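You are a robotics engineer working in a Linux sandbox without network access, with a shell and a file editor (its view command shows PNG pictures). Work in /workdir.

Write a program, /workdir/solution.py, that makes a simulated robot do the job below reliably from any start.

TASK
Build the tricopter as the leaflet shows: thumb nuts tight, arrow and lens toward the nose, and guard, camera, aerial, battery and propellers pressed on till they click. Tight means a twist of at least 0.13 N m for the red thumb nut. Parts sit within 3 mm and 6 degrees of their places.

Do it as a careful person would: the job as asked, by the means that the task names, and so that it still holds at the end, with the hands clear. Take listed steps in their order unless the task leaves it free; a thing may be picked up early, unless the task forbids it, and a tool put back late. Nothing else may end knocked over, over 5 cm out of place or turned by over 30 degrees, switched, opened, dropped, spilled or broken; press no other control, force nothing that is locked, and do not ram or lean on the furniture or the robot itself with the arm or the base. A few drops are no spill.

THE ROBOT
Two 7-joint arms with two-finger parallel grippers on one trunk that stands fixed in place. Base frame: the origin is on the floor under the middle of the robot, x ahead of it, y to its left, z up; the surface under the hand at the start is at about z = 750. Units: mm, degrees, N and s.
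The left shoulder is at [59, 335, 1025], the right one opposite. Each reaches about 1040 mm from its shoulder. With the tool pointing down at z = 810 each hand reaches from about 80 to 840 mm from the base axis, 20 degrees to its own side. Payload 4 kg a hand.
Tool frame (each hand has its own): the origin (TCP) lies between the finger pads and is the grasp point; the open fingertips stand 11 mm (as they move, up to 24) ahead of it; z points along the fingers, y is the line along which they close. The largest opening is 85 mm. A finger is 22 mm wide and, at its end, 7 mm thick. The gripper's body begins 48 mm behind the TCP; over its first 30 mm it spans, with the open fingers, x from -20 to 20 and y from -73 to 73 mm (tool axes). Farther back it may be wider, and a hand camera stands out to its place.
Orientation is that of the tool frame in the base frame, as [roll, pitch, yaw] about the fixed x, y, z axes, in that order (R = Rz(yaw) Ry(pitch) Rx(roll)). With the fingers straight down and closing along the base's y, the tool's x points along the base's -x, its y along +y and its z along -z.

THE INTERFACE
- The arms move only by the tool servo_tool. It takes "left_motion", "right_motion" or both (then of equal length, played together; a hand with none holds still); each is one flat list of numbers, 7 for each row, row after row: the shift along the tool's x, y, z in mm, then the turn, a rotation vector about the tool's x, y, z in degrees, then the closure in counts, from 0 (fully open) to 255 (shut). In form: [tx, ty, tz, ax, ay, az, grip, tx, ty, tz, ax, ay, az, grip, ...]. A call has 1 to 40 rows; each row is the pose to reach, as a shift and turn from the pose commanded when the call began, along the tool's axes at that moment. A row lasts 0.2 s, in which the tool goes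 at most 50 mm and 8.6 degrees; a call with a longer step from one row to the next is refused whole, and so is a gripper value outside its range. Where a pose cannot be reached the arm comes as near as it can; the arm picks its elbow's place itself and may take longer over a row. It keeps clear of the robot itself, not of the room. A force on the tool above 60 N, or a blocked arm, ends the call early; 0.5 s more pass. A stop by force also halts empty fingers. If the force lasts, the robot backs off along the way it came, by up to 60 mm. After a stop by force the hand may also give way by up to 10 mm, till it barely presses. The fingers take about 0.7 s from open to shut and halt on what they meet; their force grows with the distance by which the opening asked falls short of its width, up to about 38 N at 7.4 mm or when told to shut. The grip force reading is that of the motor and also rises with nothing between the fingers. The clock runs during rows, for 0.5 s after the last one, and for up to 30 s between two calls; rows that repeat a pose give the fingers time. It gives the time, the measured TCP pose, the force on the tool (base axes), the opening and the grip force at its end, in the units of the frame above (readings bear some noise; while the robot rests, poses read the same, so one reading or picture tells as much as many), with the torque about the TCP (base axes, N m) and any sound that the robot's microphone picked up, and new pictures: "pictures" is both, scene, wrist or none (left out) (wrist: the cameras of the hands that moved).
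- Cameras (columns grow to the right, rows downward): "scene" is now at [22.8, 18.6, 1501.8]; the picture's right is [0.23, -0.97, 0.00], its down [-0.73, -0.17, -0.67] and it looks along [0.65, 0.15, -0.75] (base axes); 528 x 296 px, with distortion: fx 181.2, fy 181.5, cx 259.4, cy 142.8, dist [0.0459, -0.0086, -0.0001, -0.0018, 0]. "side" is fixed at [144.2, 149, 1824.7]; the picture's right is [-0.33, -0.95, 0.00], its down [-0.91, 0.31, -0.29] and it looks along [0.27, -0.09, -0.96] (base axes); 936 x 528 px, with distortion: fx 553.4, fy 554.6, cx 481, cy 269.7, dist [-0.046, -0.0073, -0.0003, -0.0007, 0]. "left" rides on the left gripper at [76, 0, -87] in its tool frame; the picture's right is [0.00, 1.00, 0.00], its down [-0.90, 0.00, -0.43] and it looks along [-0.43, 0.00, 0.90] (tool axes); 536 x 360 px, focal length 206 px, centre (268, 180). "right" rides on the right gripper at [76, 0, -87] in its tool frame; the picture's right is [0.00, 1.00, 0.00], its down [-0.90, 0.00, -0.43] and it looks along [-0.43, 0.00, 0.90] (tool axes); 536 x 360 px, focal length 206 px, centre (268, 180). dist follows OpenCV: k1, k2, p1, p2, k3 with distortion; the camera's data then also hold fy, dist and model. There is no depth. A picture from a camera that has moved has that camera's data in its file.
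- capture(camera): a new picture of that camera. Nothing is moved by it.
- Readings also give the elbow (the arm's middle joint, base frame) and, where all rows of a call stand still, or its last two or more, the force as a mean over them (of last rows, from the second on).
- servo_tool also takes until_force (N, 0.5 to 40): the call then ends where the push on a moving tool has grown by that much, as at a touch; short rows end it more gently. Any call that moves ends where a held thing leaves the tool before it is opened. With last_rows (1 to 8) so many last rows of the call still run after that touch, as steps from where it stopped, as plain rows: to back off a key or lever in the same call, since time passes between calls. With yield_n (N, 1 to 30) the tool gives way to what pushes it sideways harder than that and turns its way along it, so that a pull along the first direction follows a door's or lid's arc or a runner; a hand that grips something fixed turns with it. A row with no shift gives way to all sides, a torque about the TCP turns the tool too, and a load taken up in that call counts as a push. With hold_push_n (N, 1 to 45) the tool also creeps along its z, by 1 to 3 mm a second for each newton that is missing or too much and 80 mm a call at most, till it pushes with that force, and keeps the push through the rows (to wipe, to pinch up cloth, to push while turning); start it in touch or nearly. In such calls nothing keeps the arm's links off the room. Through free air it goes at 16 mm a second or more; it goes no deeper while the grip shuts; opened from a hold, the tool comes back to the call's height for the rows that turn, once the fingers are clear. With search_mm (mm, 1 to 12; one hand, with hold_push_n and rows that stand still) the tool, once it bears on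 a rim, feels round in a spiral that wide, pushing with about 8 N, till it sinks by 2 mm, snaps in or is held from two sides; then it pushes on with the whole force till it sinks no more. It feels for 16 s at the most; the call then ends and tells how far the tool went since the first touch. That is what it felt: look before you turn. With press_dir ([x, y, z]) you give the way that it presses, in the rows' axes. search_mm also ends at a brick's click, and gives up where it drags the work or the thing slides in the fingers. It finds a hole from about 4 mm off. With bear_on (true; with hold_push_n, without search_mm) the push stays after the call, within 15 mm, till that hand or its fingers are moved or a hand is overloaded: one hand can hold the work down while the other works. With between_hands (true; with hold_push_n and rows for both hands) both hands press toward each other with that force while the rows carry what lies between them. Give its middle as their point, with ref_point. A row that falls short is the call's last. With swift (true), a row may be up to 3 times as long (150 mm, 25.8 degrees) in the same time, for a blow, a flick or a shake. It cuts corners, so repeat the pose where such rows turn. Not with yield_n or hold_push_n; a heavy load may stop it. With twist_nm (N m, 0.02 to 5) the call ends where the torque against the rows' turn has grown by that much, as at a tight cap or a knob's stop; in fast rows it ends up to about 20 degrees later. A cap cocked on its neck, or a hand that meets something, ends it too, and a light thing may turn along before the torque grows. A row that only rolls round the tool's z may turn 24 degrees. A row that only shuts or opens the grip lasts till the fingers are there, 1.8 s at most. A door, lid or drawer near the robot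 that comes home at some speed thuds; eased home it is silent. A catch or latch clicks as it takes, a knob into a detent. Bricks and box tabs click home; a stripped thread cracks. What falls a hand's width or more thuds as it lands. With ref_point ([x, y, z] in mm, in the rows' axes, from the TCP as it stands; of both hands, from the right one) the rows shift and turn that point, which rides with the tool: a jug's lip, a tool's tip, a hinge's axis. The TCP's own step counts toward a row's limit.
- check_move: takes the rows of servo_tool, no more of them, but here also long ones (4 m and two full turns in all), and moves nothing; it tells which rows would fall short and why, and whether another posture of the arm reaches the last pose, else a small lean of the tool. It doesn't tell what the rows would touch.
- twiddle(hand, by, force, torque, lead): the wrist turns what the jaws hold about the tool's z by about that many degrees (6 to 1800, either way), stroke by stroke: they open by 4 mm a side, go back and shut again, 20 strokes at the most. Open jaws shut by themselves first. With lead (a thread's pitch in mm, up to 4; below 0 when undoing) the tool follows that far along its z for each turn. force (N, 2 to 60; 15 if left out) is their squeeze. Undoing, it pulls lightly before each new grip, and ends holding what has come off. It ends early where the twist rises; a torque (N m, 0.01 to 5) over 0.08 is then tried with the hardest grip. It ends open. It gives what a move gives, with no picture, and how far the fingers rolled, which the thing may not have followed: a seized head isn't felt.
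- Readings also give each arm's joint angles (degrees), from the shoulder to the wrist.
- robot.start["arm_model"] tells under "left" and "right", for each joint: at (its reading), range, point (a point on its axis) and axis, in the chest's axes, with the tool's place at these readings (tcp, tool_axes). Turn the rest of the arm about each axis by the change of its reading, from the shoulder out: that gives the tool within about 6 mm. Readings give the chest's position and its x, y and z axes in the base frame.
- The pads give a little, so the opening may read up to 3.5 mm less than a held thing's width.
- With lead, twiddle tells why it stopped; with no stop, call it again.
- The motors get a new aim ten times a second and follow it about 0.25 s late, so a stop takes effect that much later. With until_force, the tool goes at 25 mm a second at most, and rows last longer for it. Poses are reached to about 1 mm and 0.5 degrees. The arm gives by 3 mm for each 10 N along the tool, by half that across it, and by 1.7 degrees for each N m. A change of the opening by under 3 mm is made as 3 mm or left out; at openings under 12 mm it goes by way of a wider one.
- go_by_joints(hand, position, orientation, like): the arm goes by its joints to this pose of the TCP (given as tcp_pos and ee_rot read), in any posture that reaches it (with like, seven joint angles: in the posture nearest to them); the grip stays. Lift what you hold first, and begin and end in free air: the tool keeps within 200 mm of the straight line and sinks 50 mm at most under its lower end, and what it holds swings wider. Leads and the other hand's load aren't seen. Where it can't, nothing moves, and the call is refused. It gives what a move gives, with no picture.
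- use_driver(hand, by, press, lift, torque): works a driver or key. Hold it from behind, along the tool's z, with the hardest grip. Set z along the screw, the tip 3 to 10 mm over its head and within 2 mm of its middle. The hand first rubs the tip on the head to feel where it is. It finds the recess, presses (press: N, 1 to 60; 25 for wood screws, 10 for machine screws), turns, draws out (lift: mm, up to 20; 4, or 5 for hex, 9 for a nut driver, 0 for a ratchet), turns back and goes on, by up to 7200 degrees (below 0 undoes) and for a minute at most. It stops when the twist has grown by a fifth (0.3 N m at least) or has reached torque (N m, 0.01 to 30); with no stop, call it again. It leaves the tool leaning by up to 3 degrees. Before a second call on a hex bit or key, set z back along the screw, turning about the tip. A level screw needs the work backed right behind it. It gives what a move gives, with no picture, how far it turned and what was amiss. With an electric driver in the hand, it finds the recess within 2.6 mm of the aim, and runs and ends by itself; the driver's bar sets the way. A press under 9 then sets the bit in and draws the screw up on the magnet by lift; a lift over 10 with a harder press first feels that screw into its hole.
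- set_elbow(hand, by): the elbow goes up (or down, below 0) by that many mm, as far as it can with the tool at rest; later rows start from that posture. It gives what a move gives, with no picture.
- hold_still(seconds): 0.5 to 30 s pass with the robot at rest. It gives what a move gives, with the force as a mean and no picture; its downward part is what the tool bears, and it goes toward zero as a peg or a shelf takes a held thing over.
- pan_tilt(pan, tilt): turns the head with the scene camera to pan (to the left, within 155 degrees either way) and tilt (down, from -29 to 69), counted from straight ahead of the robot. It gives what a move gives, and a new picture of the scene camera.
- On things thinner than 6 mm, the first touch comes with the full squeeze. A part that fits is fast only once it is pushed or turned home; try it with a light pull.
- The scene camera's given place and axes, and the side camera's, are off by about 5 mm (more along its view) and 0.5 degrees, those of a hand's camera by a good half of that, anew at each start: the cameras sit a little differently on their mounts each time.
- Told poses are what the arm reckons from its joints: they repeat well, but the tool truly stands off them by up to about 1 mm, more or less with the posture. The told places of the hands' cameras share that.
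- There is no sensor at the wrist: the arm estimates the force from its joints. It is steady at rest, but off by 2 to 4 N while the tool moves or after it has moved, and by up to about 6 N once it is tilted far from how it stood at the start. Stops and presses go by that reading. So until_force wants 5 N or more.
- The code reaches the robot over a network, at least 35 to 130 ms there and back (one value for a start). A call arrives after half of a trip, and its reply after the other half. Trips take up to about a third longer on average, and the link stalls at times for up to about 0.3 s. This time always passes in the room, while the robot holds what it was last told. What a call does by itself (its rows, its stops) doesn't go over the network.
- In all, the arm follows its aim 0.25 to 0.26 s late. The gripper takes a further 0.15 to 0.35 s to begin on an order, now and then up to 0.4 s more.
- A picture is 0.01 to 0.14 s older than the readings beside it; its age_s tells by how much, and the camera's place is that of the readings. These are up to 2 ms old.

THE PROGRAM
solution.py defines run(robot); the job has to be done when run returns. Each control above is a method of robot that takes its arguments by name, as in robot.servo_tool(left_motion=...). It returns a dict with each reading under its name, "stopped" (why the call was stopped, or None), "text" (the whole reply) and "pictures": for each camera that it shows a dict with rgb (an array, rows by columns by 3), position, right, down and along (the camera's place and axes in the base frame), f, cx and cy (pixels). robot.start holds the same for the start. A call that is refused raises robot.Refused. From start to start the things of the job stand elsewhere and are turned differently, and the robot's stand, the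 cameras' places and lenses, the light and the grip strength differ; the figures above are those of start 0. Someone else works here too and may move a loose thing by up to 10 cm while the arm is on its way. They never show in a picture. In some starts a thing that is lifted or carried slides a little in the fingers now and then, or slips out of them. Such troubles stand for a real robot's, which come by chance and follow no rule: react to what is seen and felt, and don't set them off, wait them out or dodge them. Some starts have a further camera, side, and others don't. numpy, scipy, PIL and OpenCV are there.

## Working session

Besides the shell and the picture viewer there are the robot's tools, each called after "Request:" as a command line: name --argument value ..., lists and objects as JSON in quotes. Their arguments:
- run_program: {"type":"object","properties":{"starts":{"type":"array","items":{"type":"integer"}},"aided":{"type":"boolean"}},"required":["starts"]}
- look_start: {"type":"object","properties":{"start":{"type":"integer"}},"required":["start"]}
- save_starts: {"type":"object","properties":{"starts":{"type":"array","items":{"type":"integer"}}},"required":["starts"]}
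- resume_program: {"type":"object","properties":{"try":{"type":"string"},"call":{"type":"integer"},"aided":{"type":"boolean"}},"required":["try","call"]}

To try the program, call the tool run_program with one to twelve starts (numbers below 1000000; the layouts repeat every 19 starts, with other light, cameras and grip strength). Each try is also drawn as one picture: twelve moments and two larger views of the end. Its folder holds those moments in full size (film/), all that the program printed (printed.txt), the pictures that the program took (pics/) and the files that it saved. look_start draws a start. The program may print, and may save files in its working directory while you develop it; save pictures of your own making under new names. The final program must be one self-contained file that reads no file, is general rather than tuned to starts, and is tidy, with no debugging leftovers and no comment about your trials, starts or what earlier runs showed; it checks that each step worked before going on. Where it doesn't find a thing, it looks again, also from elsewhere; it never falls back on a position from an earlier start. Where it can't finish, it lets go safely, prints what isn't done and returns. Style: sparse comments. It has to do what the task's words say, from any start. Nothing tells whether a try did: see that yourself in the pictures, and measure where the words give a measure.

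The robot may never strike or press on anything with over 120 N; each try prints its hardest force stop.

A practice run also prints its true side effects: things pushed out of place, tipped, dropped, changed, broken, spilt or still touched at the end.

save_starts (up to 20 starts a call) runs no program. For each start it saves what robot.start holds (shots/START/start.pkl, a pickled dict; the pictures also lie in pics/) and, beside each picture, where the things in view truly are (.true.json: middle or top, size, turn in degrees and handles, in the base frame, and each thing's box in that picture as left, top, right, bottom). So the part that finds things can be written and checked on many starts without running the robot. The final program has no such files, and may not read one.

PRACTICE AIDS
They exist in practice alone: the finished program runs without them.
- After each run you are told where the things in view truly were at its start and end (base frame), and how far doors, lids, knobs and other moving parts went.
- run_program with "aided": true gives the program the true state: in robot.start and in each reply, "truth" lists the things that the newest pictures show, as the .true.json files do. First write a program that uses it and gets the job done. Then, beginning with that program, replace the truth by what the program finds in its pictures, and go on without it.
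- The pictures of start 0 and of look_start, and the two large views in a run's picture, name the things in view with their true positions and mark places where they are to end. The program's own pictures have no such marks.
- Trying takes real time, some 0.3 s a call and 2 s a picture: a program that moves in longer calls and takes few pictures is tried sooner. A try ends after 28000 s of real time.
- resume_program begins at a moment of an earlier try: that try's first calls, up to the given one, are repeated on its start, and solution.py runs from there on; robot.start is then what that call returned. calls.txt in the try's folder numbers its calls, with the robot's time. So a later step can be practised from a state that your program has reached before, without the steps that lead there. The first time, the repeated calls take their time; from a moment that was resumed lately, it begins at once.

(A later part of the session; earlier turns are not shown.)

View /tmp/m0.png

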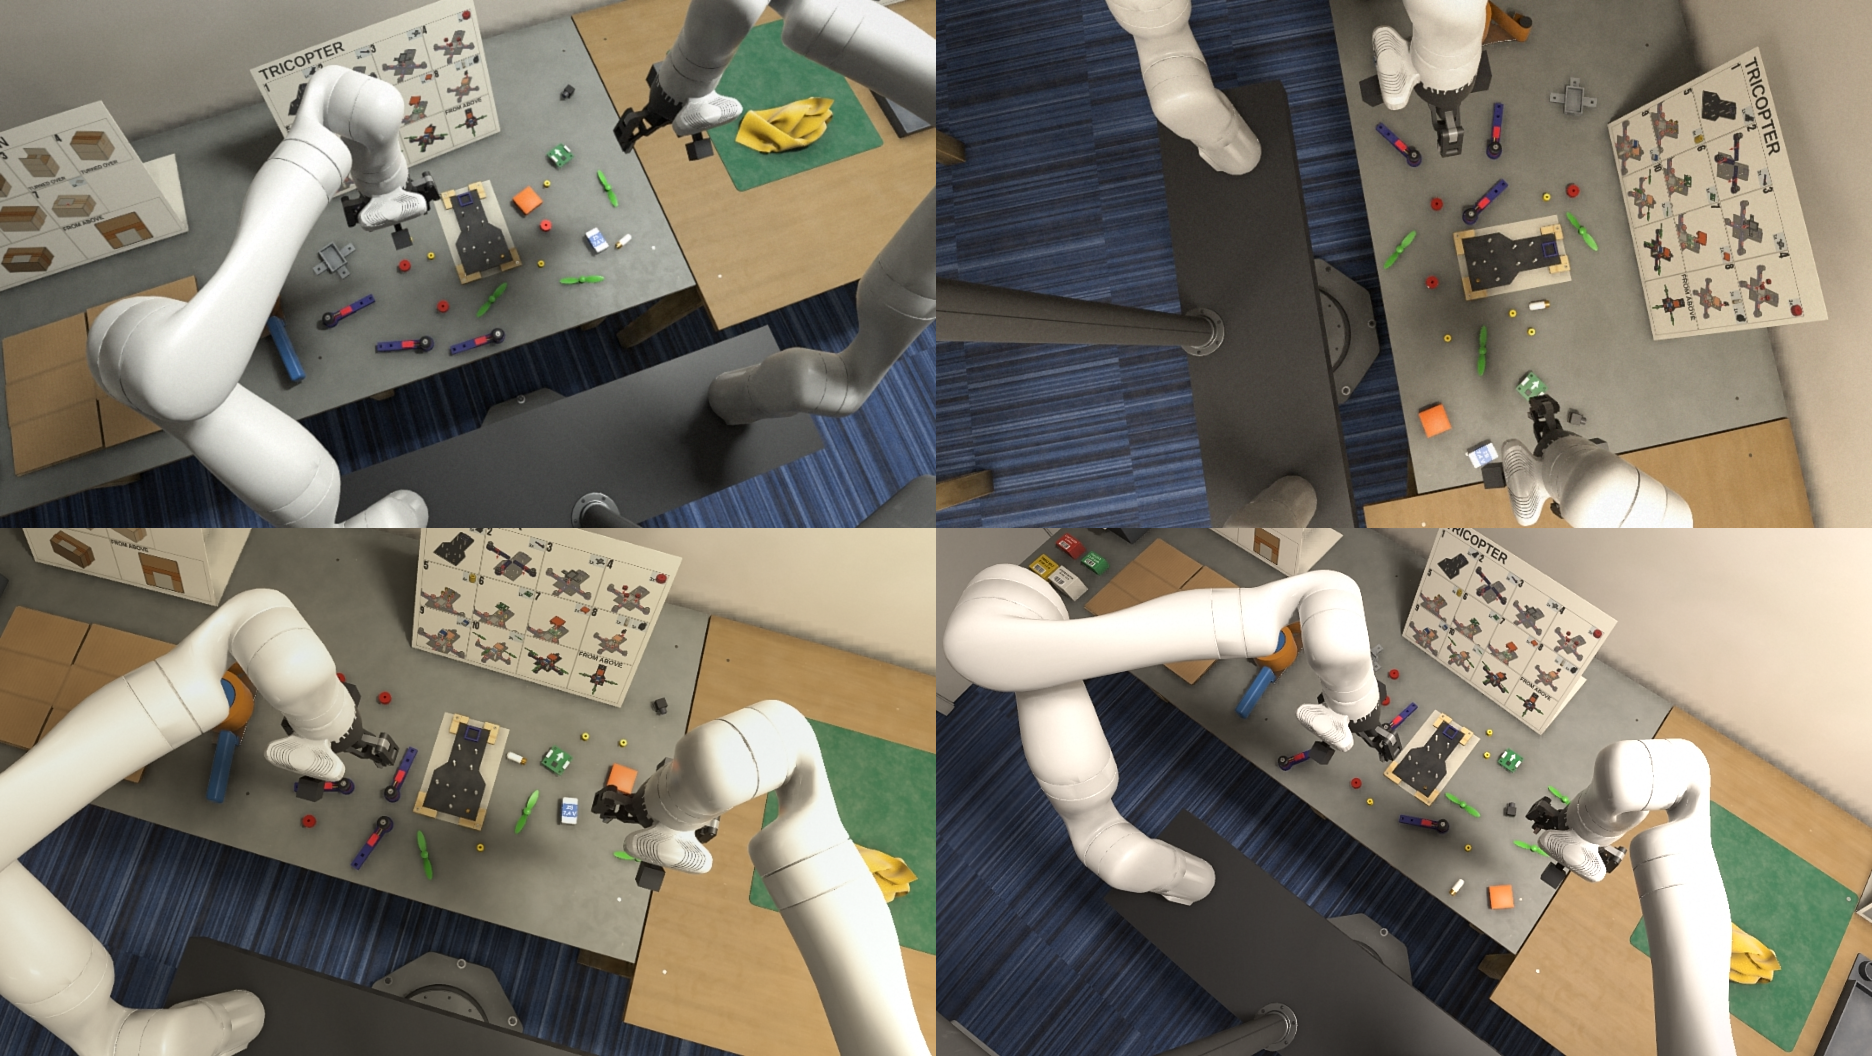

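```bash
cd /workdir; cat > util.py <<'E'
import numpy as np, cv2, json, pickle
def load(png):
    c=json.load(open(png[:-4]+'.json')); c={k:(np.array(v) if isinstance(v,list) else v) for k,v in c.items()}
    c['rgb']=cv2.imread(png)[:,:,::-1].copy(); return c
def ray(c,u,v):
    K=np.array([[c['f'],0,c['cx']],[0,c.get('fy',c['f']),c['cy']],[0,0,1.]])
    x,y=cv2.undistortPoints(np.array([[[u,v]]],float),K,np.array(c.get('dist',np.zeros(5)),float))[0,0]
    return c['along']+x*c['right']+y*c['down']
def hit(c,u,v,z):
    d=ray(c,u,v); return c['position']+d*(z-c['position'][2])/d[2]
def proj(c,P):
    P=np.asarray(P,float); d=P-c['position']
    z=d@c['along']; x=d@c['right']/z; y=d@c['down']/z
    if 'dist' in c:
        k1,k2,p1,p2,k3=c['dist']; r2=x*x+y*y; s=1+k1*r2+k2*r2*r2
        x,y=x*s+2*p1*x*y+p2*(r2+2*x*x),y*s+p1*(r2+2*y*y)+2*p2*x*y
    return np.stack([c['cx']+c['f']*x,c['cy']+c.get('fy',c['f'])*y],-1)
def tri(obs):
    A=np.zeros((3,3));b=np.zeros(3)
    for c,u,v in obs:
        d=ray(c,u,v);d/=np.linalg.norm(d);M=np.eye(3)-np.outer(d,d);A+=M;b+=M@c['position']
    return np.linalg.solve(A,b)
E
python3 -c "
from util import *
c=load('shots/0/pics/000_side.png'); s=load('shots/0/pics/000_scene.png')
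print(hit(c,499,131,750),hit(c,350,183,750))
print(tri([(c,251,69),(s,222,85)]))
for p in [(437,195),(490,180),(522,265),(464,285)]: print(hit(c,*p,755))
print(hit(c,466,200,765))
cv2.imwrite('/tmp/a.png',cv2.resize(s['rgb'][:,:,::-1],None,fx=3,fy=3,interpolation=cv2.INTER_CUBIC))
"
```

```text
[736.74350368 -96.53765938 750.        ] [722.36760965 245.95388718 750.        ]
[ 793.02501216  353.36343014 1036.33692406]
[632.77640782  79.02440588 755.        ]
[629.20019895 -37.90212888 755.        ]
[430.15369744 -37.01391025 755.        ]
[428.63987671  87.23696515 755.        ]
[597.80707352  26.08006515 765.        ]
```

View /tmp/a.png

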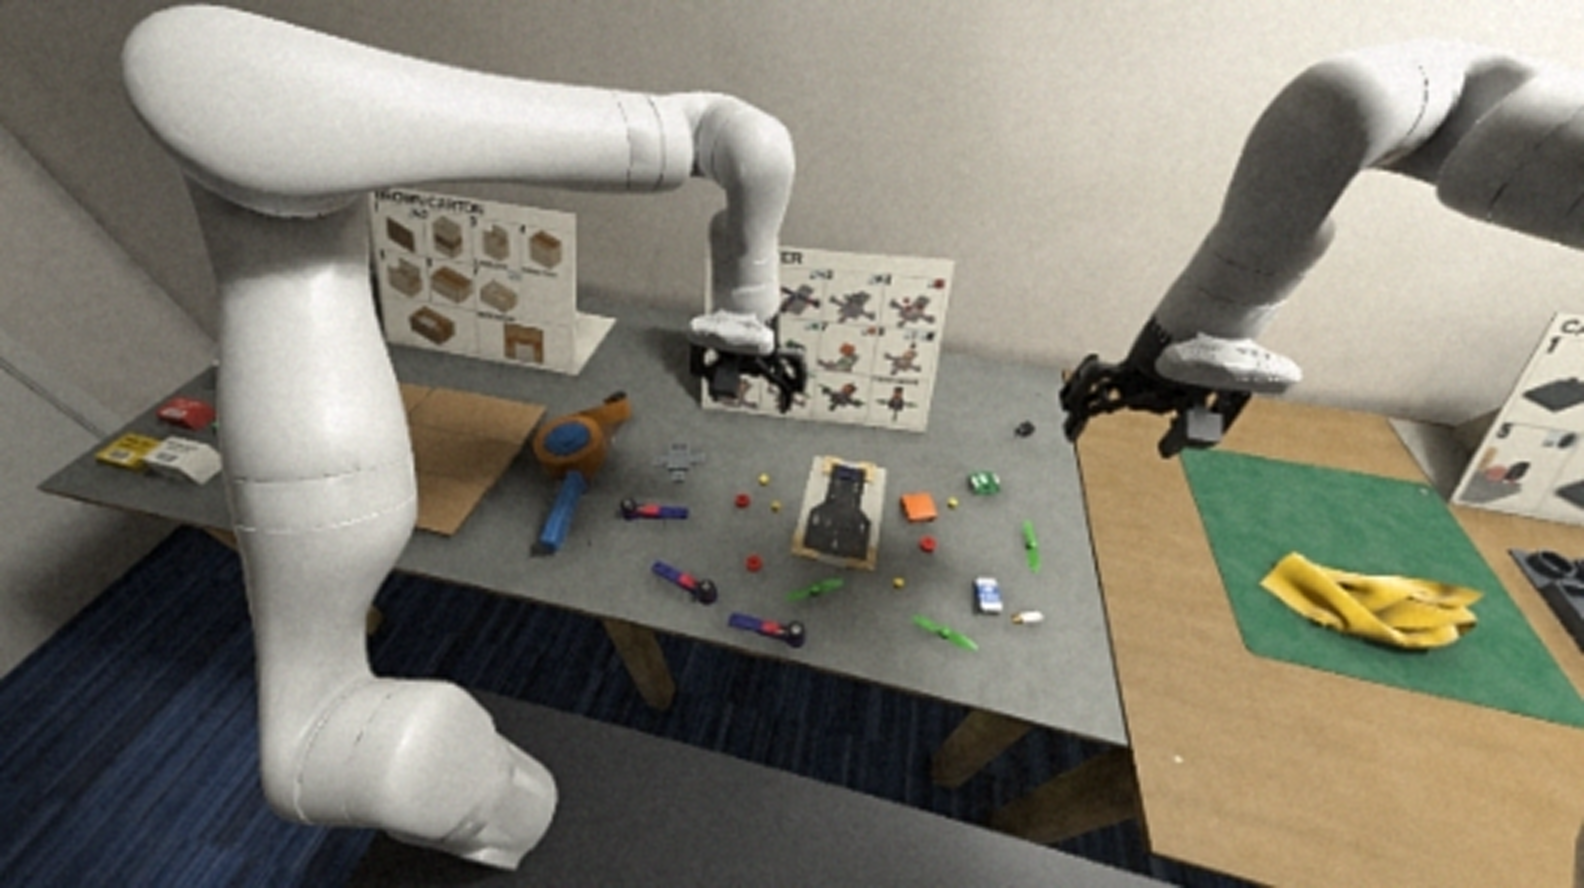

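```bash
cd /workdir; cat > lib0.py <<'E'
import numpy as np, cv2
from scipy.spatial.transform import Rotation as Rot
def rpy(a): return Rot.from_euler('xyz',a,degrees=True).as_matrix()
def rz(a): return Rot.from_euler('z',a,degrees=True).as_matrix()
def ry(a): return Rot.from_euler('y',a,degrees=True).as_matrix()
def rx(a): return Rot.from_euler('x',a,degrees=True).as_matrix()
DOWN=np.diag([-1.,1,-1])
def down(yaw=0,tilt=0): return rz(yaw)@ry(-tilt)@DOWN
CAM=np.array([76.,0,-87])
class Hand:
    def __init__(s,robot,name):
        s.robot=robot;s.name=name;s.grip=0;s.read(robot.start);s.p,s.R=s.mp.copy(),s.mR.copy()
    def read(s,r):
        s.r=r;n=s.name;s.mp=np.array(r[n+'_tcp_pos'],float);s.mR=rpy(r[n+'_ee_rot']);s.f=np.array(r[n+'_wrist_force']);s.tq=np.array(r[n+'_wrist_torque']);s.op=r[n+'_opening'];s.q=r[n+'_joint angles']
    def go(s,p=None,R=None,grip=None,step=45,turn=8,hold=0,**kw):
        p=s.p if p is None else np.array(p,float);R=s.R if R is None else R
        if grip is not None:s.grip=grip
        while True:
            d=s.R.T@(p-s.p);w=Rot.from_matrix(s.R.T@R).as_rotvec(degrees=True)
            n=max(1,int(np.ceil(max(np.linalg.norm(d)/step,np.linalg.norm(w)/turn))))
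            m=min(n,40-hold);rows=[]
            for i in list(range(1,m+1))+[m]*hold: rows+=[*(d*i/n),*(w*i/n),s.grip]
            r=s.robot.servo_tool(**{s.name+'_motion':[float(x) for x in rows]},**kw);s.read(r)
            s.p=s.p+s.R@d*m/n;s.R=s.R@Rot.from_rotvec(w*m/n,degrees=True).as_matrix()
            if r['stopped']:
                print('STOP',r['stopped']);s.p,s.R=s.mp.copy(),s.mR.copy();break
            if m==n:break
        return r
    def cam_to(s,c,R,**kw): return s.go(np.array(c)-R@CAM,R,**kw)
    def show(s,tag=''):
        print(tag,s.name,'t',s.r['t'],'p',s.mp,'err',(s.mp-s.p).round(2),Rot.from_matrix(s.mR@s.R.T).as_rotvec(degrees=True).round(2),'f',s.f,'tq',s.tq,'op',s.op,'q',s.q)
E
cat lib0.py > solution.py; cat >> solution.py <<'E'
def run(robot):
    L=Hand(robot,'left');Rh=Hand(robot,'right')
    Rh.go([400,-380,1050],down())
    R=down(0,35)
    r=L.cam_to([480,130,1080],R,pictures='wrist');L.show()
    print(r['text']); print([k for k in r])
    L.go([500,130,1000],down())
    for yaw,t in [(0,0),(0,-25)]:
        R=down(yaw,t)
        L.cam_to([530-(70 if t==0 else 0),25,930],R,pictures='wrist');L.show()
    L.cam_to([480,25,900],down(0,-10),pictures='wrist');L.show()
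    L.cam_to([560,25,900],down(0,-10),pictures='wrist');L.show()
    L.go([520,25,950],down())
E
```

```text
(no output)
```

Request:
run_program --starts '[0]' --aided true

```text
start 0: the program ran to its end; ended at 13 s after 8 calls; force stops 0; side effects: none; picture: runs/002_start0/film.png
truly, at the start (base frame, mm): motor arm middle [356.0, 235.0, 768.0], turned -105.0 degrees; motor arm middle [316.0, 100.0, 768.0], turned -91.0 degrees; motor arm middle [457.0, 322.0, 768.0], turned 100.0 degrees; clamp plate middle [564.0, 321.0, 756.0], turned -72.0 degrees; damper sleeve middle [560.0, 167.0, 756.0], turned 154.0 degrees; damper sleeve middle [425.0, -70.0, 756.0], turned 84.0 degrees; damper sleeve middle [512.0, 135.0, 756.0], turned 149.0 degrees; damper sleeve middle [587.0, -145.0, 756.0], turned -114.0 degrees; flight board middle [640.0, -195.0, 764.0], turned -69.0 degrees; red thumb nut middle [509.0, 191.0, 757.0], turned 151.0 degrees; red thumb nut middle [499.0, -108.0, 757.0], turned -54.0 degrees; red thumb nut middle [404.0, 143.0, 757.0], turned -135.0 degrees; board guard middle [562.0, -91.0, 760.0], turned -70.0 degrees; small camera middle [781.0, -267.0, 760.0], turned 31.0 degrees; flight battery middle [434.0, -194.0, 759.0], turned -80.0 degrees; stub aerial middle [417.0, -249.0, 756.0], turned -68.0 degrees
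truly, at the end (base frame, mm): motor arm middle [356.0, 235.0, 768.0], turned -105.0 degrees; motor arm middle [316.0, 100.0, 768.0], turned -91.0 degrees; motor arm middle [457.0, 322.0, 768.0], turned 100.0 degrees; clamp plate middle [564.0, 321.0, 756.0], turned -72.0 degrees; damper sleeve middle [560.0, 167.0, 756.0], turned 154.0 degrees; damper sleeve middle [425.0, -70.0, 756.0], turned 84.0 degrees; damper sleeve middle [512.0, 135.0, 756.0], turned 149.0 degrees; damper sleeve middle [587.0, -145.0, 756.0], turned -114.0 degrees; flight board middle [640.0, -195.0, 764.0], turned -69.0 degrees; red thumb nut middle [509.0, 191.0, 757.0], turned 151.0 degrees; red thumb nut middle [499.0, -108.0, 757.0], turned -54.0 degrees; red thumb nut middle [404.0, 143.0, 757.0], turned -135.0 degrees; board guard middle [562.0, -91.0, 760.0], turned -70.0 degrees; small camera middle [781.0, -267.0, 760.0], turned 31.0 degrees; flight battery middle [434.0, -194.0, 759.0], turned -80.0 degrees; stub aerial middle [417.0, -249.0, 756.0], turned -68.0 degrees
 left t 3.0 p [ 592.2  129.8 1051.9] err [ 0.04 -0.2  -0.43] [-0.16 -0.    0.19] f [ 0.1 -0.8  0.4] tq [-0.02  0.12  0.02] op 85.0 q [-1.2, 21.4, -42.0, 95.7, 48.2, 47.1, 117.2]
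t: 3.0
left_tcp_pos: [592.2, 129.8, 1051.9]
left_ee_rot: [-179.8, 35.0, -179.7]
left_wrist_force: [0.1, -0.8, 0.4]
left_wrist_torque: [-0.02, 0.12, 0.02]
left_opening: 85.0
left_gripper_force: 0.2
left_joint angles: [-1.2, 21.4, -42.0, 95.7, 48.2, 47.1, 117.2]
left_elbow: [209.1, 340.1, 1418.0]
right_tcp_pos: [399.9, -380.5, 1049.6]
right_ee_rot: [-180.0, 0.1, 180.0]
right_wrist_force: [0.6, -0.3, -0.3]
right_wrist_torque: [-0.03, 0.17, -0.04]
right_opening: 85.0
right_gripper_force: 0.0
right_joint angles: [-68.3, 20.8, -79.8, 98.6, 21.0, 78.3, 164.8]
right_elbow: [103.0, -468.1, 1420.0]
left joints allow a turn about the tool's z of: [70.0, -360.0]
chest position: [0.0, -0.1, 1024.9]
chest axes: [[1.0, 0.0, 0.0], [0.0, 1.0, 0.0], [0.0, 0.0, 1.0]]
head pan, tilt: [13.3, 48.2]
['stopped', 'text', 't', 'left_tcp_pos', 'left_ee_rot', 'left_wrist_force', 'left_wrist_torque', 'left_opening', 'left_gripper_force', 'left_joint angles', 'left_elbow', 'right_tcp_pos', 'right_ee_rot', 'right_wrist_force', 'right_wrist_torque', 'right_opening', 'right_gripper_force', 'right_joint angles', 'right_elbow', "left joints allow a turn about the tool's z of", 'chest position', 'chest axes', 'head pan, tilt', 'truth', 'pictures']
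 left t 6.9 p [536.1  24.8 844. ] err [ 0.1 -0.2  1. ] [ 0.  -0.1  0.1] f [-1.1 -0.5 -0.2] tq [-0.18 -0.26 -0.2 ] op 85.0 q [12.4, 52.2, -40.5, 75.9, 34.8, 64.3, 123.2]
 left t 9.1 p [562.2  24.5 819.2] err [ 0.09 -0.5   0.17] [-0.09  0.1   0.14] f [-1.9 -0.6 -0.3] tq [-0.11 -0.3   0.02] op 85.0 q [17.0, 74.7, -42.1, 31.1, 25.4, 101.7, 142.0]
 left t 10.4 p [539.6  25.4 801.1] err [-0.14  0.4  -0.02] [-0.   0.2  0.1] f [-0.3 -1.7  0.3] tq [ 0.26 -0.21 -0.13] op 85.0 q [10.9, 63.0, -44.9, 64.6, 34.1, 74.0, 128.3]
 left t 11.6 p [619.3  24.6 800.6] err [-0.44 -0.4  -0.52] [-0.1   0.3   0.12] f [-0.6  0.   1.4] tq [-0.14 -0.07 -0.12] op 85.0 q [15.1, 71.6, -43.2, 39.3, 34.6, 86.6, 139.4]
```

```bash
cd /workdir; ls -R runs/002_start0; cat runs/002_start0/calls.txt | cut -c1-200; python3 -c "
import cv2,glob,numpy as np
f=sorted(glob.glob('runs/002_start0/pics/*left.png'));print(f)
a=[cv2.imread(x) for x in f]
cv2.imwrite('/tmp/a.png',cv2.resize(a[-5][::-1,::-1],None,fx=3,fy=3,interpolation=cv2.INTER_CUBIC))
b=[cv2.resize(x[::-1,::-1],None,fx=1.8,fy=1.8,interpolation=cv2.INTER_CUBIC) for x in a[-4:]]
cv2.imwrite('/tmp/b.png',np.vstack([np.hstack(b[:2]),np.hstack(b[2:])]))
"
```

```text
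runs/002_start0:
calls.txt
film
film.png
pics
printed.txt
solution.py

runs/002_start0/film:
00_0s.png
01_0s.png
02_7s.png
03_7s.png
04_7s.png
05_7s.png
06_13s.png
07_13s.png
08_13s.png
09_13s.png
10_13s.png
11_13s.png

runs/002_start0/pics:
000_left.json
000_left.png
000_right.json
000_right.png
000_scene.json
000_scene.png
000_side.json
000_side.png
002_left.json
002_left.png
004_left.json
004_left.png
006_left.json
006_left.png
007_left.json
007_left.png
008_left.json
008_left.png
1 1.4 s servo_tool
2 3.0 s servo_tool
3 4.6 s servo_tool
4 6.9 s servo_tool
5 9.1 s servo_tool
6 10.4 s servo_tool
7 11.6 s servo_tool
8 13.2 s servo_tool
['runs/002_start0/pics/000_left.png', 'runs/002_start0/pics/002_left.png', 'runs/002_start0/pics/004_left.png', 'runs/002_start0/pics/006_left.png', 'runs/002_start0/pics/007_left.png', 'runs/002_start0/pics/008_left.png']
```

View /tmp/a.png

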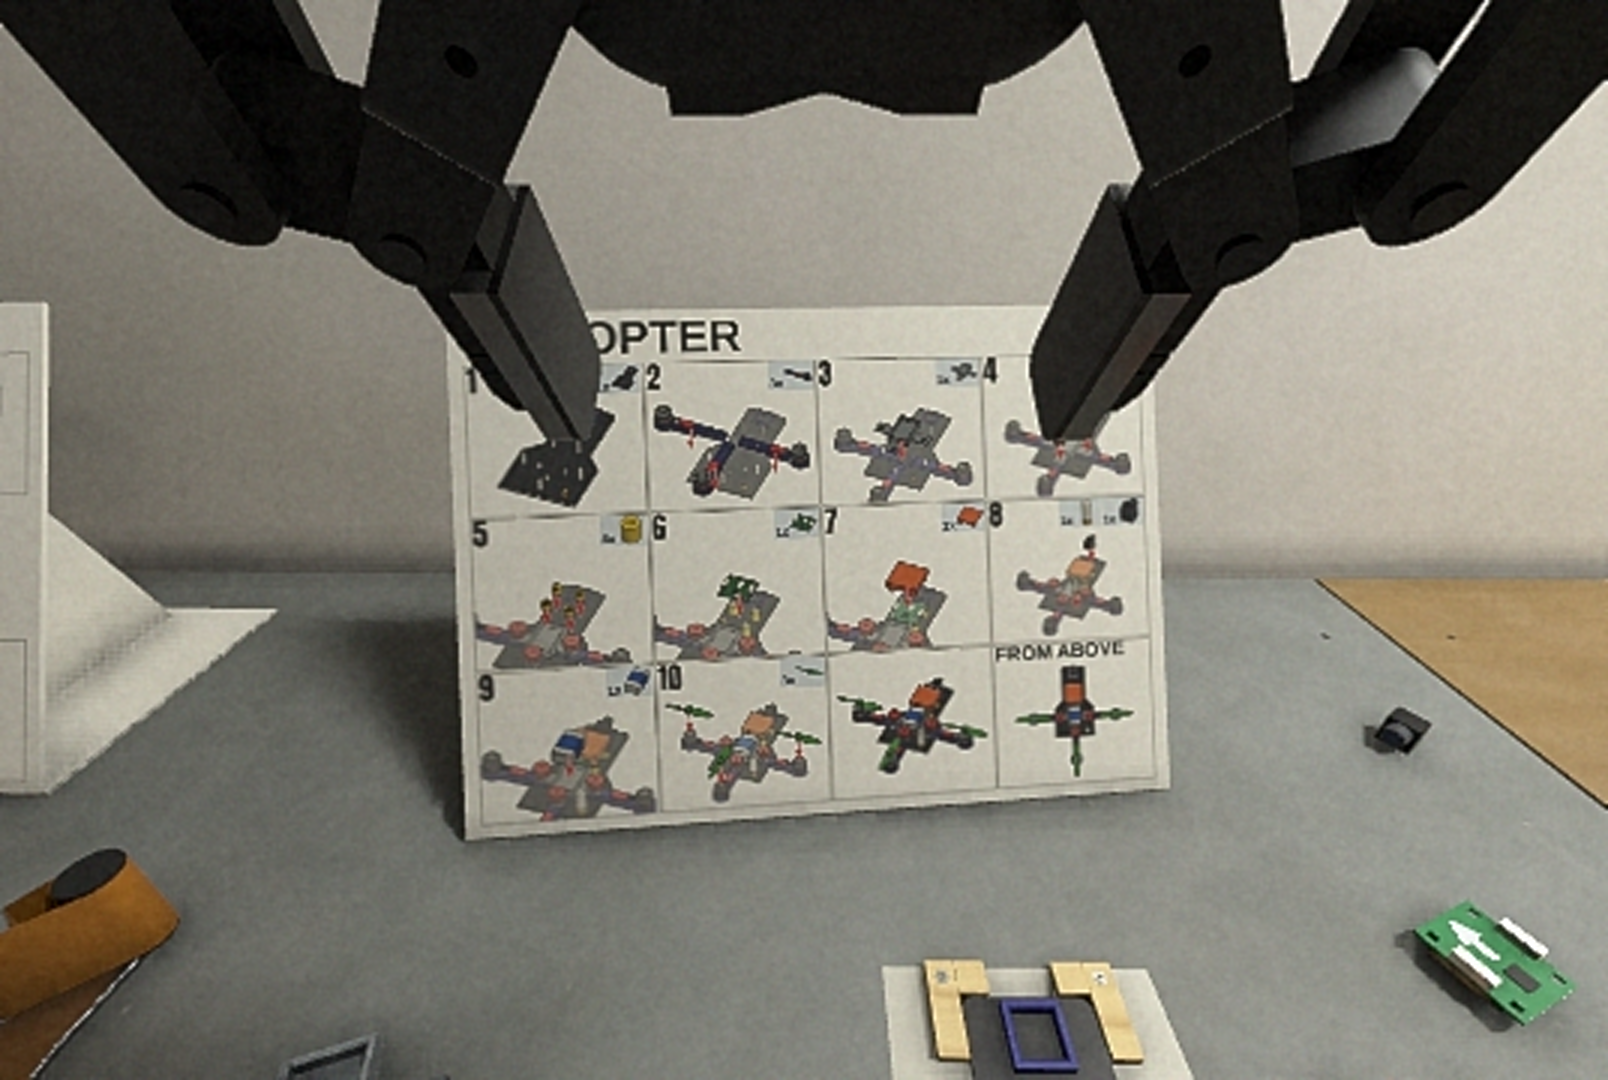

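View /tmp/b.png

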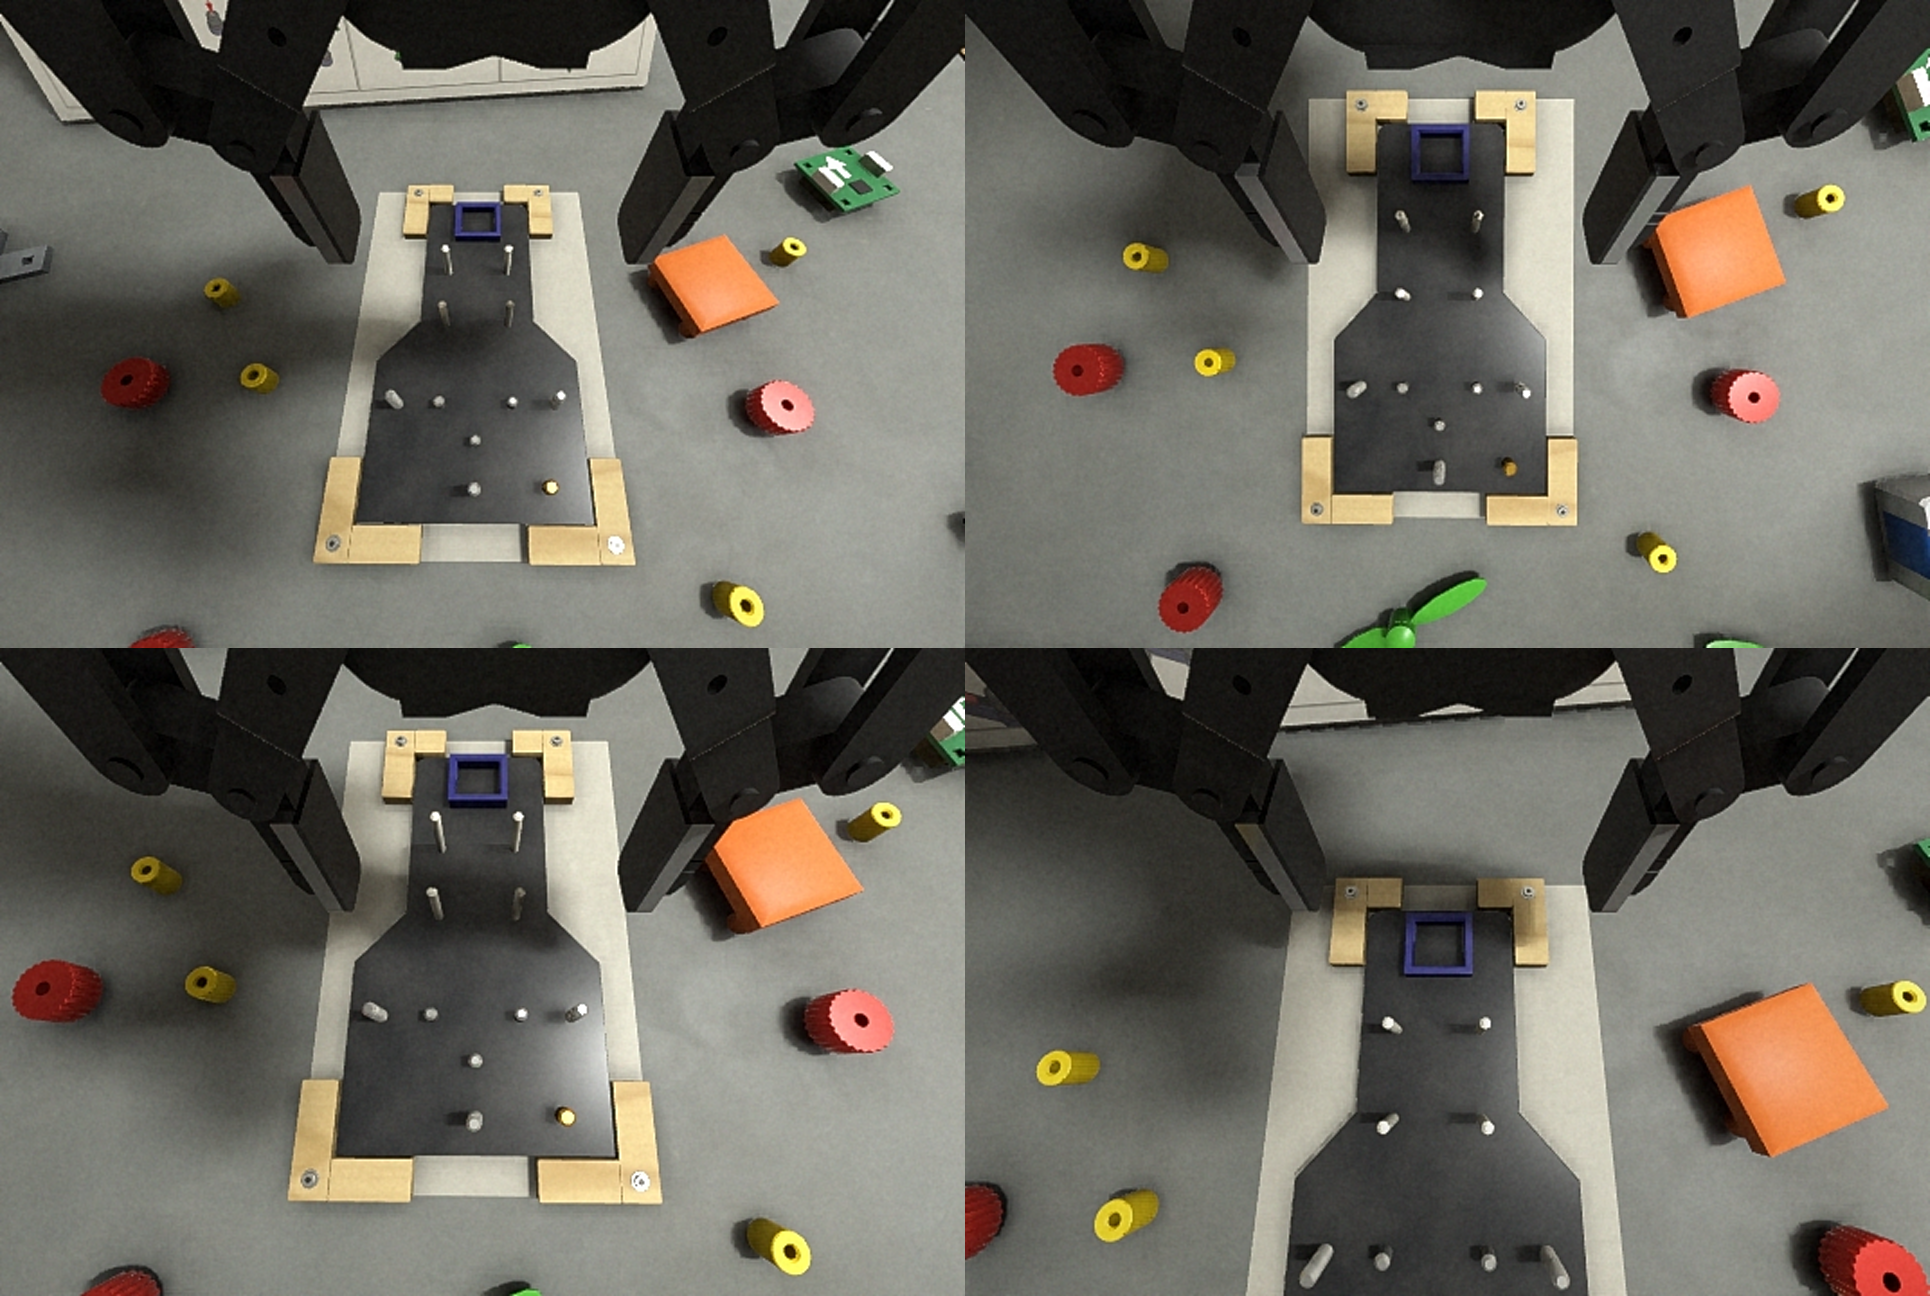

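```bash
cd /workdir; python3 -c "
from util import *
c=load('runs/002_start0/pics/002_left.png'); s=load('shots/0/pics/000_side.png')
f=lambda u,v:(536-u/3,360-v/3)
a=hit(c,*f(466,840),750);b=hit(c,*f(1169,789),750);print(a,b)
print(tri([(c,*f(447,312)),(s,251,69)]))
"
cat lib0.py > solution.py; cat >> solution.py <<'E'
def run(robot):
    L=Hand(robot,'left');Rh=Hand(robot,'right')
    Rh.go([400,-380,1050],down())
    a=np.array([716,292,750.]);b=np.array([738,-97,750.]);t=np.array([800,297,1030.])
    ex=b-a;ey=t-a;n=np.cross(ex,ey);n/=np.linalg.norm(n);n*=-np.sign(n[0])
    print(n)
    for v in (0.8,0.5,0.25):
        for u in ((0.14,0.38,0.62,0.86) if v!=0.5 else (0.86,0.62,0.38,0.14)):
            P=a+u*ex+v*ey
            R=down(3,45 if v>0.3 else 35)
            al=R@np.array([-0.43,0,0.9])
            c=P-al*135
            tip=c-R@CAM+R[:,2]*12
            print('clear',(tip-a)@n,tip)
            L.cam_to(c,R,pictures='wrist');L.show()
    L.go([520,25,950],down())
E
```

```text
[707.68028265 325.52761969 750.        ] [ 745.26300153 -102.47490091  750.        ]
[ 843.88507339  329.44442557 1019.90133024]
```

```bash
cd /workdir; cat lib0.py > solution.py; cat >> solution.py <<'E'
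def run(robot):
    L=Hand(robot,'left');Rh=Hand(robot,'right')
    Rh.go([400,-380,1050],down())
    a=np.array([708,325,750.]);b=np.array([745,-102,750.]);t=np.array([838,335,1020.])
    ex=b-a;ey=t-a;n=np.cross(ex,ey);n/=np.linalg.norm(n);n*=-np.sign(n[0])
    print(n)
    for v in (0.75,0.47,0.2):
        for u in ((0.14,0.38,0.62,0.86) if v!=0.47 else (0.86,0.62,0.38,0.14)):
            P=a+u*ex+v*ey
            R=down(5,50 if v>0.3 else 45)
            al=R@np.array([-0.25,0,0.97])
            c=P-al*135
            tip=c-R@CAM+R[:,2]*12
            print('clear',(tip-a)@n,tip)
            L.cam_to(c,R,pictures='wrist');L.show()
    L.go([520,25,950],down())
    T=robot.start['truth']
    print(T)
    L.go([450,330,1000],down())
    for h,p in ((L,[356,235]),(L,[564,321]),(L,[404,143]),(Rh,[640,-195]),(Rh,[562,-91]),(Rh,[781,-267]),(Rh,[425,-220]),(Rh,[370,-140])):
        if h is Rh: L.go([450,330,1000],down())
        for yaw,tl in ((0,-15),(0,35),(60,25),(-60,25)):
            R=down(yaw,tl)
            al=R@np.array([-0.35,0,0.93])
            c=np.array([*p,760])-al*145
            tcp=c-R@CAM
            if tcp[2]<815: c=c-al*(815-tcp[2])/-al[2]
            h.cam_to(c,R,pictures='wrist');h.show()
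        h.go(h.p+[0,0,60],down())
E
```

```text
(no output)
```

Request:
run_program --starts '[0]' --aided true

```text
start 0: the program ran to its end; ended at 136 s after 60 calls; force stops 1, the hardest at 60 N; side effects: none; picture: runs/003_start0/film.png
truly, at the start (base frame, mm): motor arm middle [356.0, 235.0, 768.0], turned -105.0 degrees; motor arm middle [316.0, 100.0, 768.0], turned -91.0 degrees; motor arm middle [457.0, 322.0, 768.0], turned 100.0 degrees; clamp plate middle [564.0, 321.0, 756.0], turned -72.0 degrees; damper sleeve middle [560.0, 167.0, 756.0], turned 154.0 degrees; damper sleeve middle [425.0, -70.0, 756.0], turned 84.0 degrees; damper sleeve middle [512.0, 135.0, 756.0], turned 149.0 degrees; damper sleeve middle [587.0, -145.0, 756.0], turned -114.0 degrees; flight board middle [640.0, -195.0, 764.0], turned -69.0 degrees; red thumb nut middle [509.0, 191.0, 757.0], turned 151.0 degrees; red thumb nut middle [499.0, -108.0, 757.0], turned -54.0 degrees; red thumb nut middle [404.0, 143.0, 757.0], turned -135.0 degrees; board guard middle [562.0, -91.0, 760.0], turned -70.0 degrees; small camera middle [781.0, -267.0, 760.0], turned 31.0 degrees; flight battery middle [434.0, -194.0, 759.0], turned -80.0 degrees; stub aerial middle [417.0, -249.0, 756.0], turned -68.0 degrees
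truly, at the end (base frame, mm): motor arm middle [356.0, 235.0, 768.0], turned -105.0 degrees; motor arm middle [316.0, 100.0, 768.0], turned -91.0 degrees; motor arm middle [457.0, 322.0, 768.0], turned 100.0 degrees; clamp plate middle [597.0, 322.0, 756.0], turned -98.0 degrees; damper sleeve middle [560.0, 167.0, 756.0], turned 154.0 degrees; damper sleeve middle [425.0, -70.0, 756.0], turned 84.0 degrees; damper sleeve middle [512.0, 135.0, 756.0], turned 149.0 degrees; damper sleeve middle [587.0, -145.0, 756.0], turned -114.0 degrees; flight board middle [640.0, -195.0, 764.0], turned -69.0 degrees; red thumb nut middle [509.0, 191.0, 757.0], turned 151.0 degrees; red thumb nut middle [499.0, -108.0, 757.0], turned -54.0 degrees; red thumb nut middle [404.0, 143.0, 757.0], turned -135.0 degrees; board guard middle [562.0, -91.0, 760.0], turned -70.0 degrees; small camera middle [781.0, -267.0, 760.0], turned 31.0 degrees; flight battery middle [434.0, -194.0, 759.0], turned -80.0 degrees; stub aerial middle [417.0, -249.0, 756.0], turned -68.0 degrees
err [-0.64  0.45 -0.5 ] [ 0.31 -0.07  0.04] f [ 1.4 -0.4  0.8] tq [-0.06  0.37  0.08] op 85.0 q [52.2, 53.5, 60.0, 105.5, 94.8, -61.6, 107.9]
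 right t 88.1 p [562.8 -92.9 814.7] err [-0.04 -0.45 -0.3 ] [ 0.09 -0.16 -0.12] f [-0.1  0.6  1.1] tq [-0.14  0.17 -0.01] op 85.0 q [74.0, 79.4, 89.5, 82.4, 120.6, -75.5, -54.2]
 right t 93.8 p [ 724.4 -204.9  835.9] err [-91.87  62.1   20.9 ] [-0.11 -5.6  -0.28] f [0.6 1.  1.5] tq [-0.27  0.07  0.04] op 85.0 q [11.4, 79.5, 63.7, 2.6, 115.2, -108.7, -9.8]
 right t 96.8 p [ 680.3 -205.4  832.1] err [-92.01  61.6   17.1 ] [ 0.22 -5.5  -0.12] f [1.1 0.1 0.6] tq [ 0.02  0.41 -0.2 ] op 85.0 q [56.1, 60.8, 67.0, 109.7, 68.1, -37.5, 72.3]
 right t 99.0 p [ 690.1 -203.5  832.7] err [-91.74  62.05  17.7 ] [ 0.04 -5.74  0.01] f [-0.5 -1.   2.1] tq [ 0.09  0.16 -0.05] op 85.0 q [34.1, 61.5, 64.8, 87.2, 92.2, -72.7, 111.7]
 right t 102.8 p [ 690.6 -206.6  832.9] err [-91.24  61.85  17.9 ] [-0.08 -5.46 -0.15] f [ 0.6 -0.1 -0.7] tq [-0.29  0.13 -0.02] op 85.0 q [56.1, 80.8, 92.5, 74.6, 113.7, -71.0, -44.1]
 right t 108.2 p [ 369.9 -157.7  802. ] err [-90.37  62.3  -13.  ] [ 0.29 -5.9  -0.06] f [ 2.2 -0.7  0.8] tq [-0.04  0.36  0.09] op 85.0 q [71.3, 59.7, 78.5, 116.3, 119.4, -75.3, 35.5]
 right t 109.7 p [ 343.8 -158.1  799.8] err [-72.51  61.9  -15.2 ] [-0.  14.2 -0. ] f [0.3 0.6 0.9] tq [-0.09  0.32 -0.17] op 85.0 q [96.3, 59.9, 87.5, 144.9, 88.0, -50.7, 54.2]
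 right t 117.0 p [ 353.8 -156.5  797. ] err [-72.04  62.05 -18.  ] [ 0.24 14.1  -0.19] f [ 0.7 -0.2  0.6] tq [-0.04  0.02  0.05] op 85.0 q [-25.8, 44.2, -52.8, 131.6, 46.8, 17.5, 176.5]
 right t 120.6 p [ 353.5 -158.7  796.9] err [-72.34  62.75 -18.1 ] [ 0.08 14.27 -0.38] f [ 0.4 -0.2 -1.5] tq [-0.2   0.18  0.03] op 85.0 q [57.2, 38.6, 19.9, 113.1, 4.6, 45.0, 78.9]
 right t 124.9 p [332.9 -77.7 801.9] err [-72.37  62.3  -13.1 ] [-0.28 14.1   0.11] f [ 0.7 -0.8  0.7] tq [-0.02  0.04  0.17] op 85.0 q [23.4, 46.3, -11.7, 96.2, -7.7, 63.1, 151.6]
 right t 127.2 p [290.5 -77.9 813.5] err [-70.81  62.1   -1.5 ] [ 0.29 14.1  -0.06] f [ 1.5  0.2 -0.9] tq [-0.17  0.33 -0.05] op 85.0 q [89.4, 28.6, 33.3, 137.6, 21.3, 7.8, 98.2]
 right t 129.9 p [300.  -76.6 811.1] err [-70.84  61.95  -3.9 ] [ 0.2  13.75  0.12] f [0.8 1.1 0.4] tq [-0.09  0.23  0.13] op 85.0 q [-10.9, 42.4, -57.8, 135.1, 72.1, 17.6, 133.4]
 right t 133.5 p [299.8 -79.4 810.7] err [-71.04  62.05  -4.3 ] [ 0.07 14.06 -0.02] f [ 0.6  0.  -0.3] tq [-0.18  0.18  0.07] op 85.0 q [46.9, 38.9, -13.2, 106.9, 22.3, 56.4, 48.1]
```

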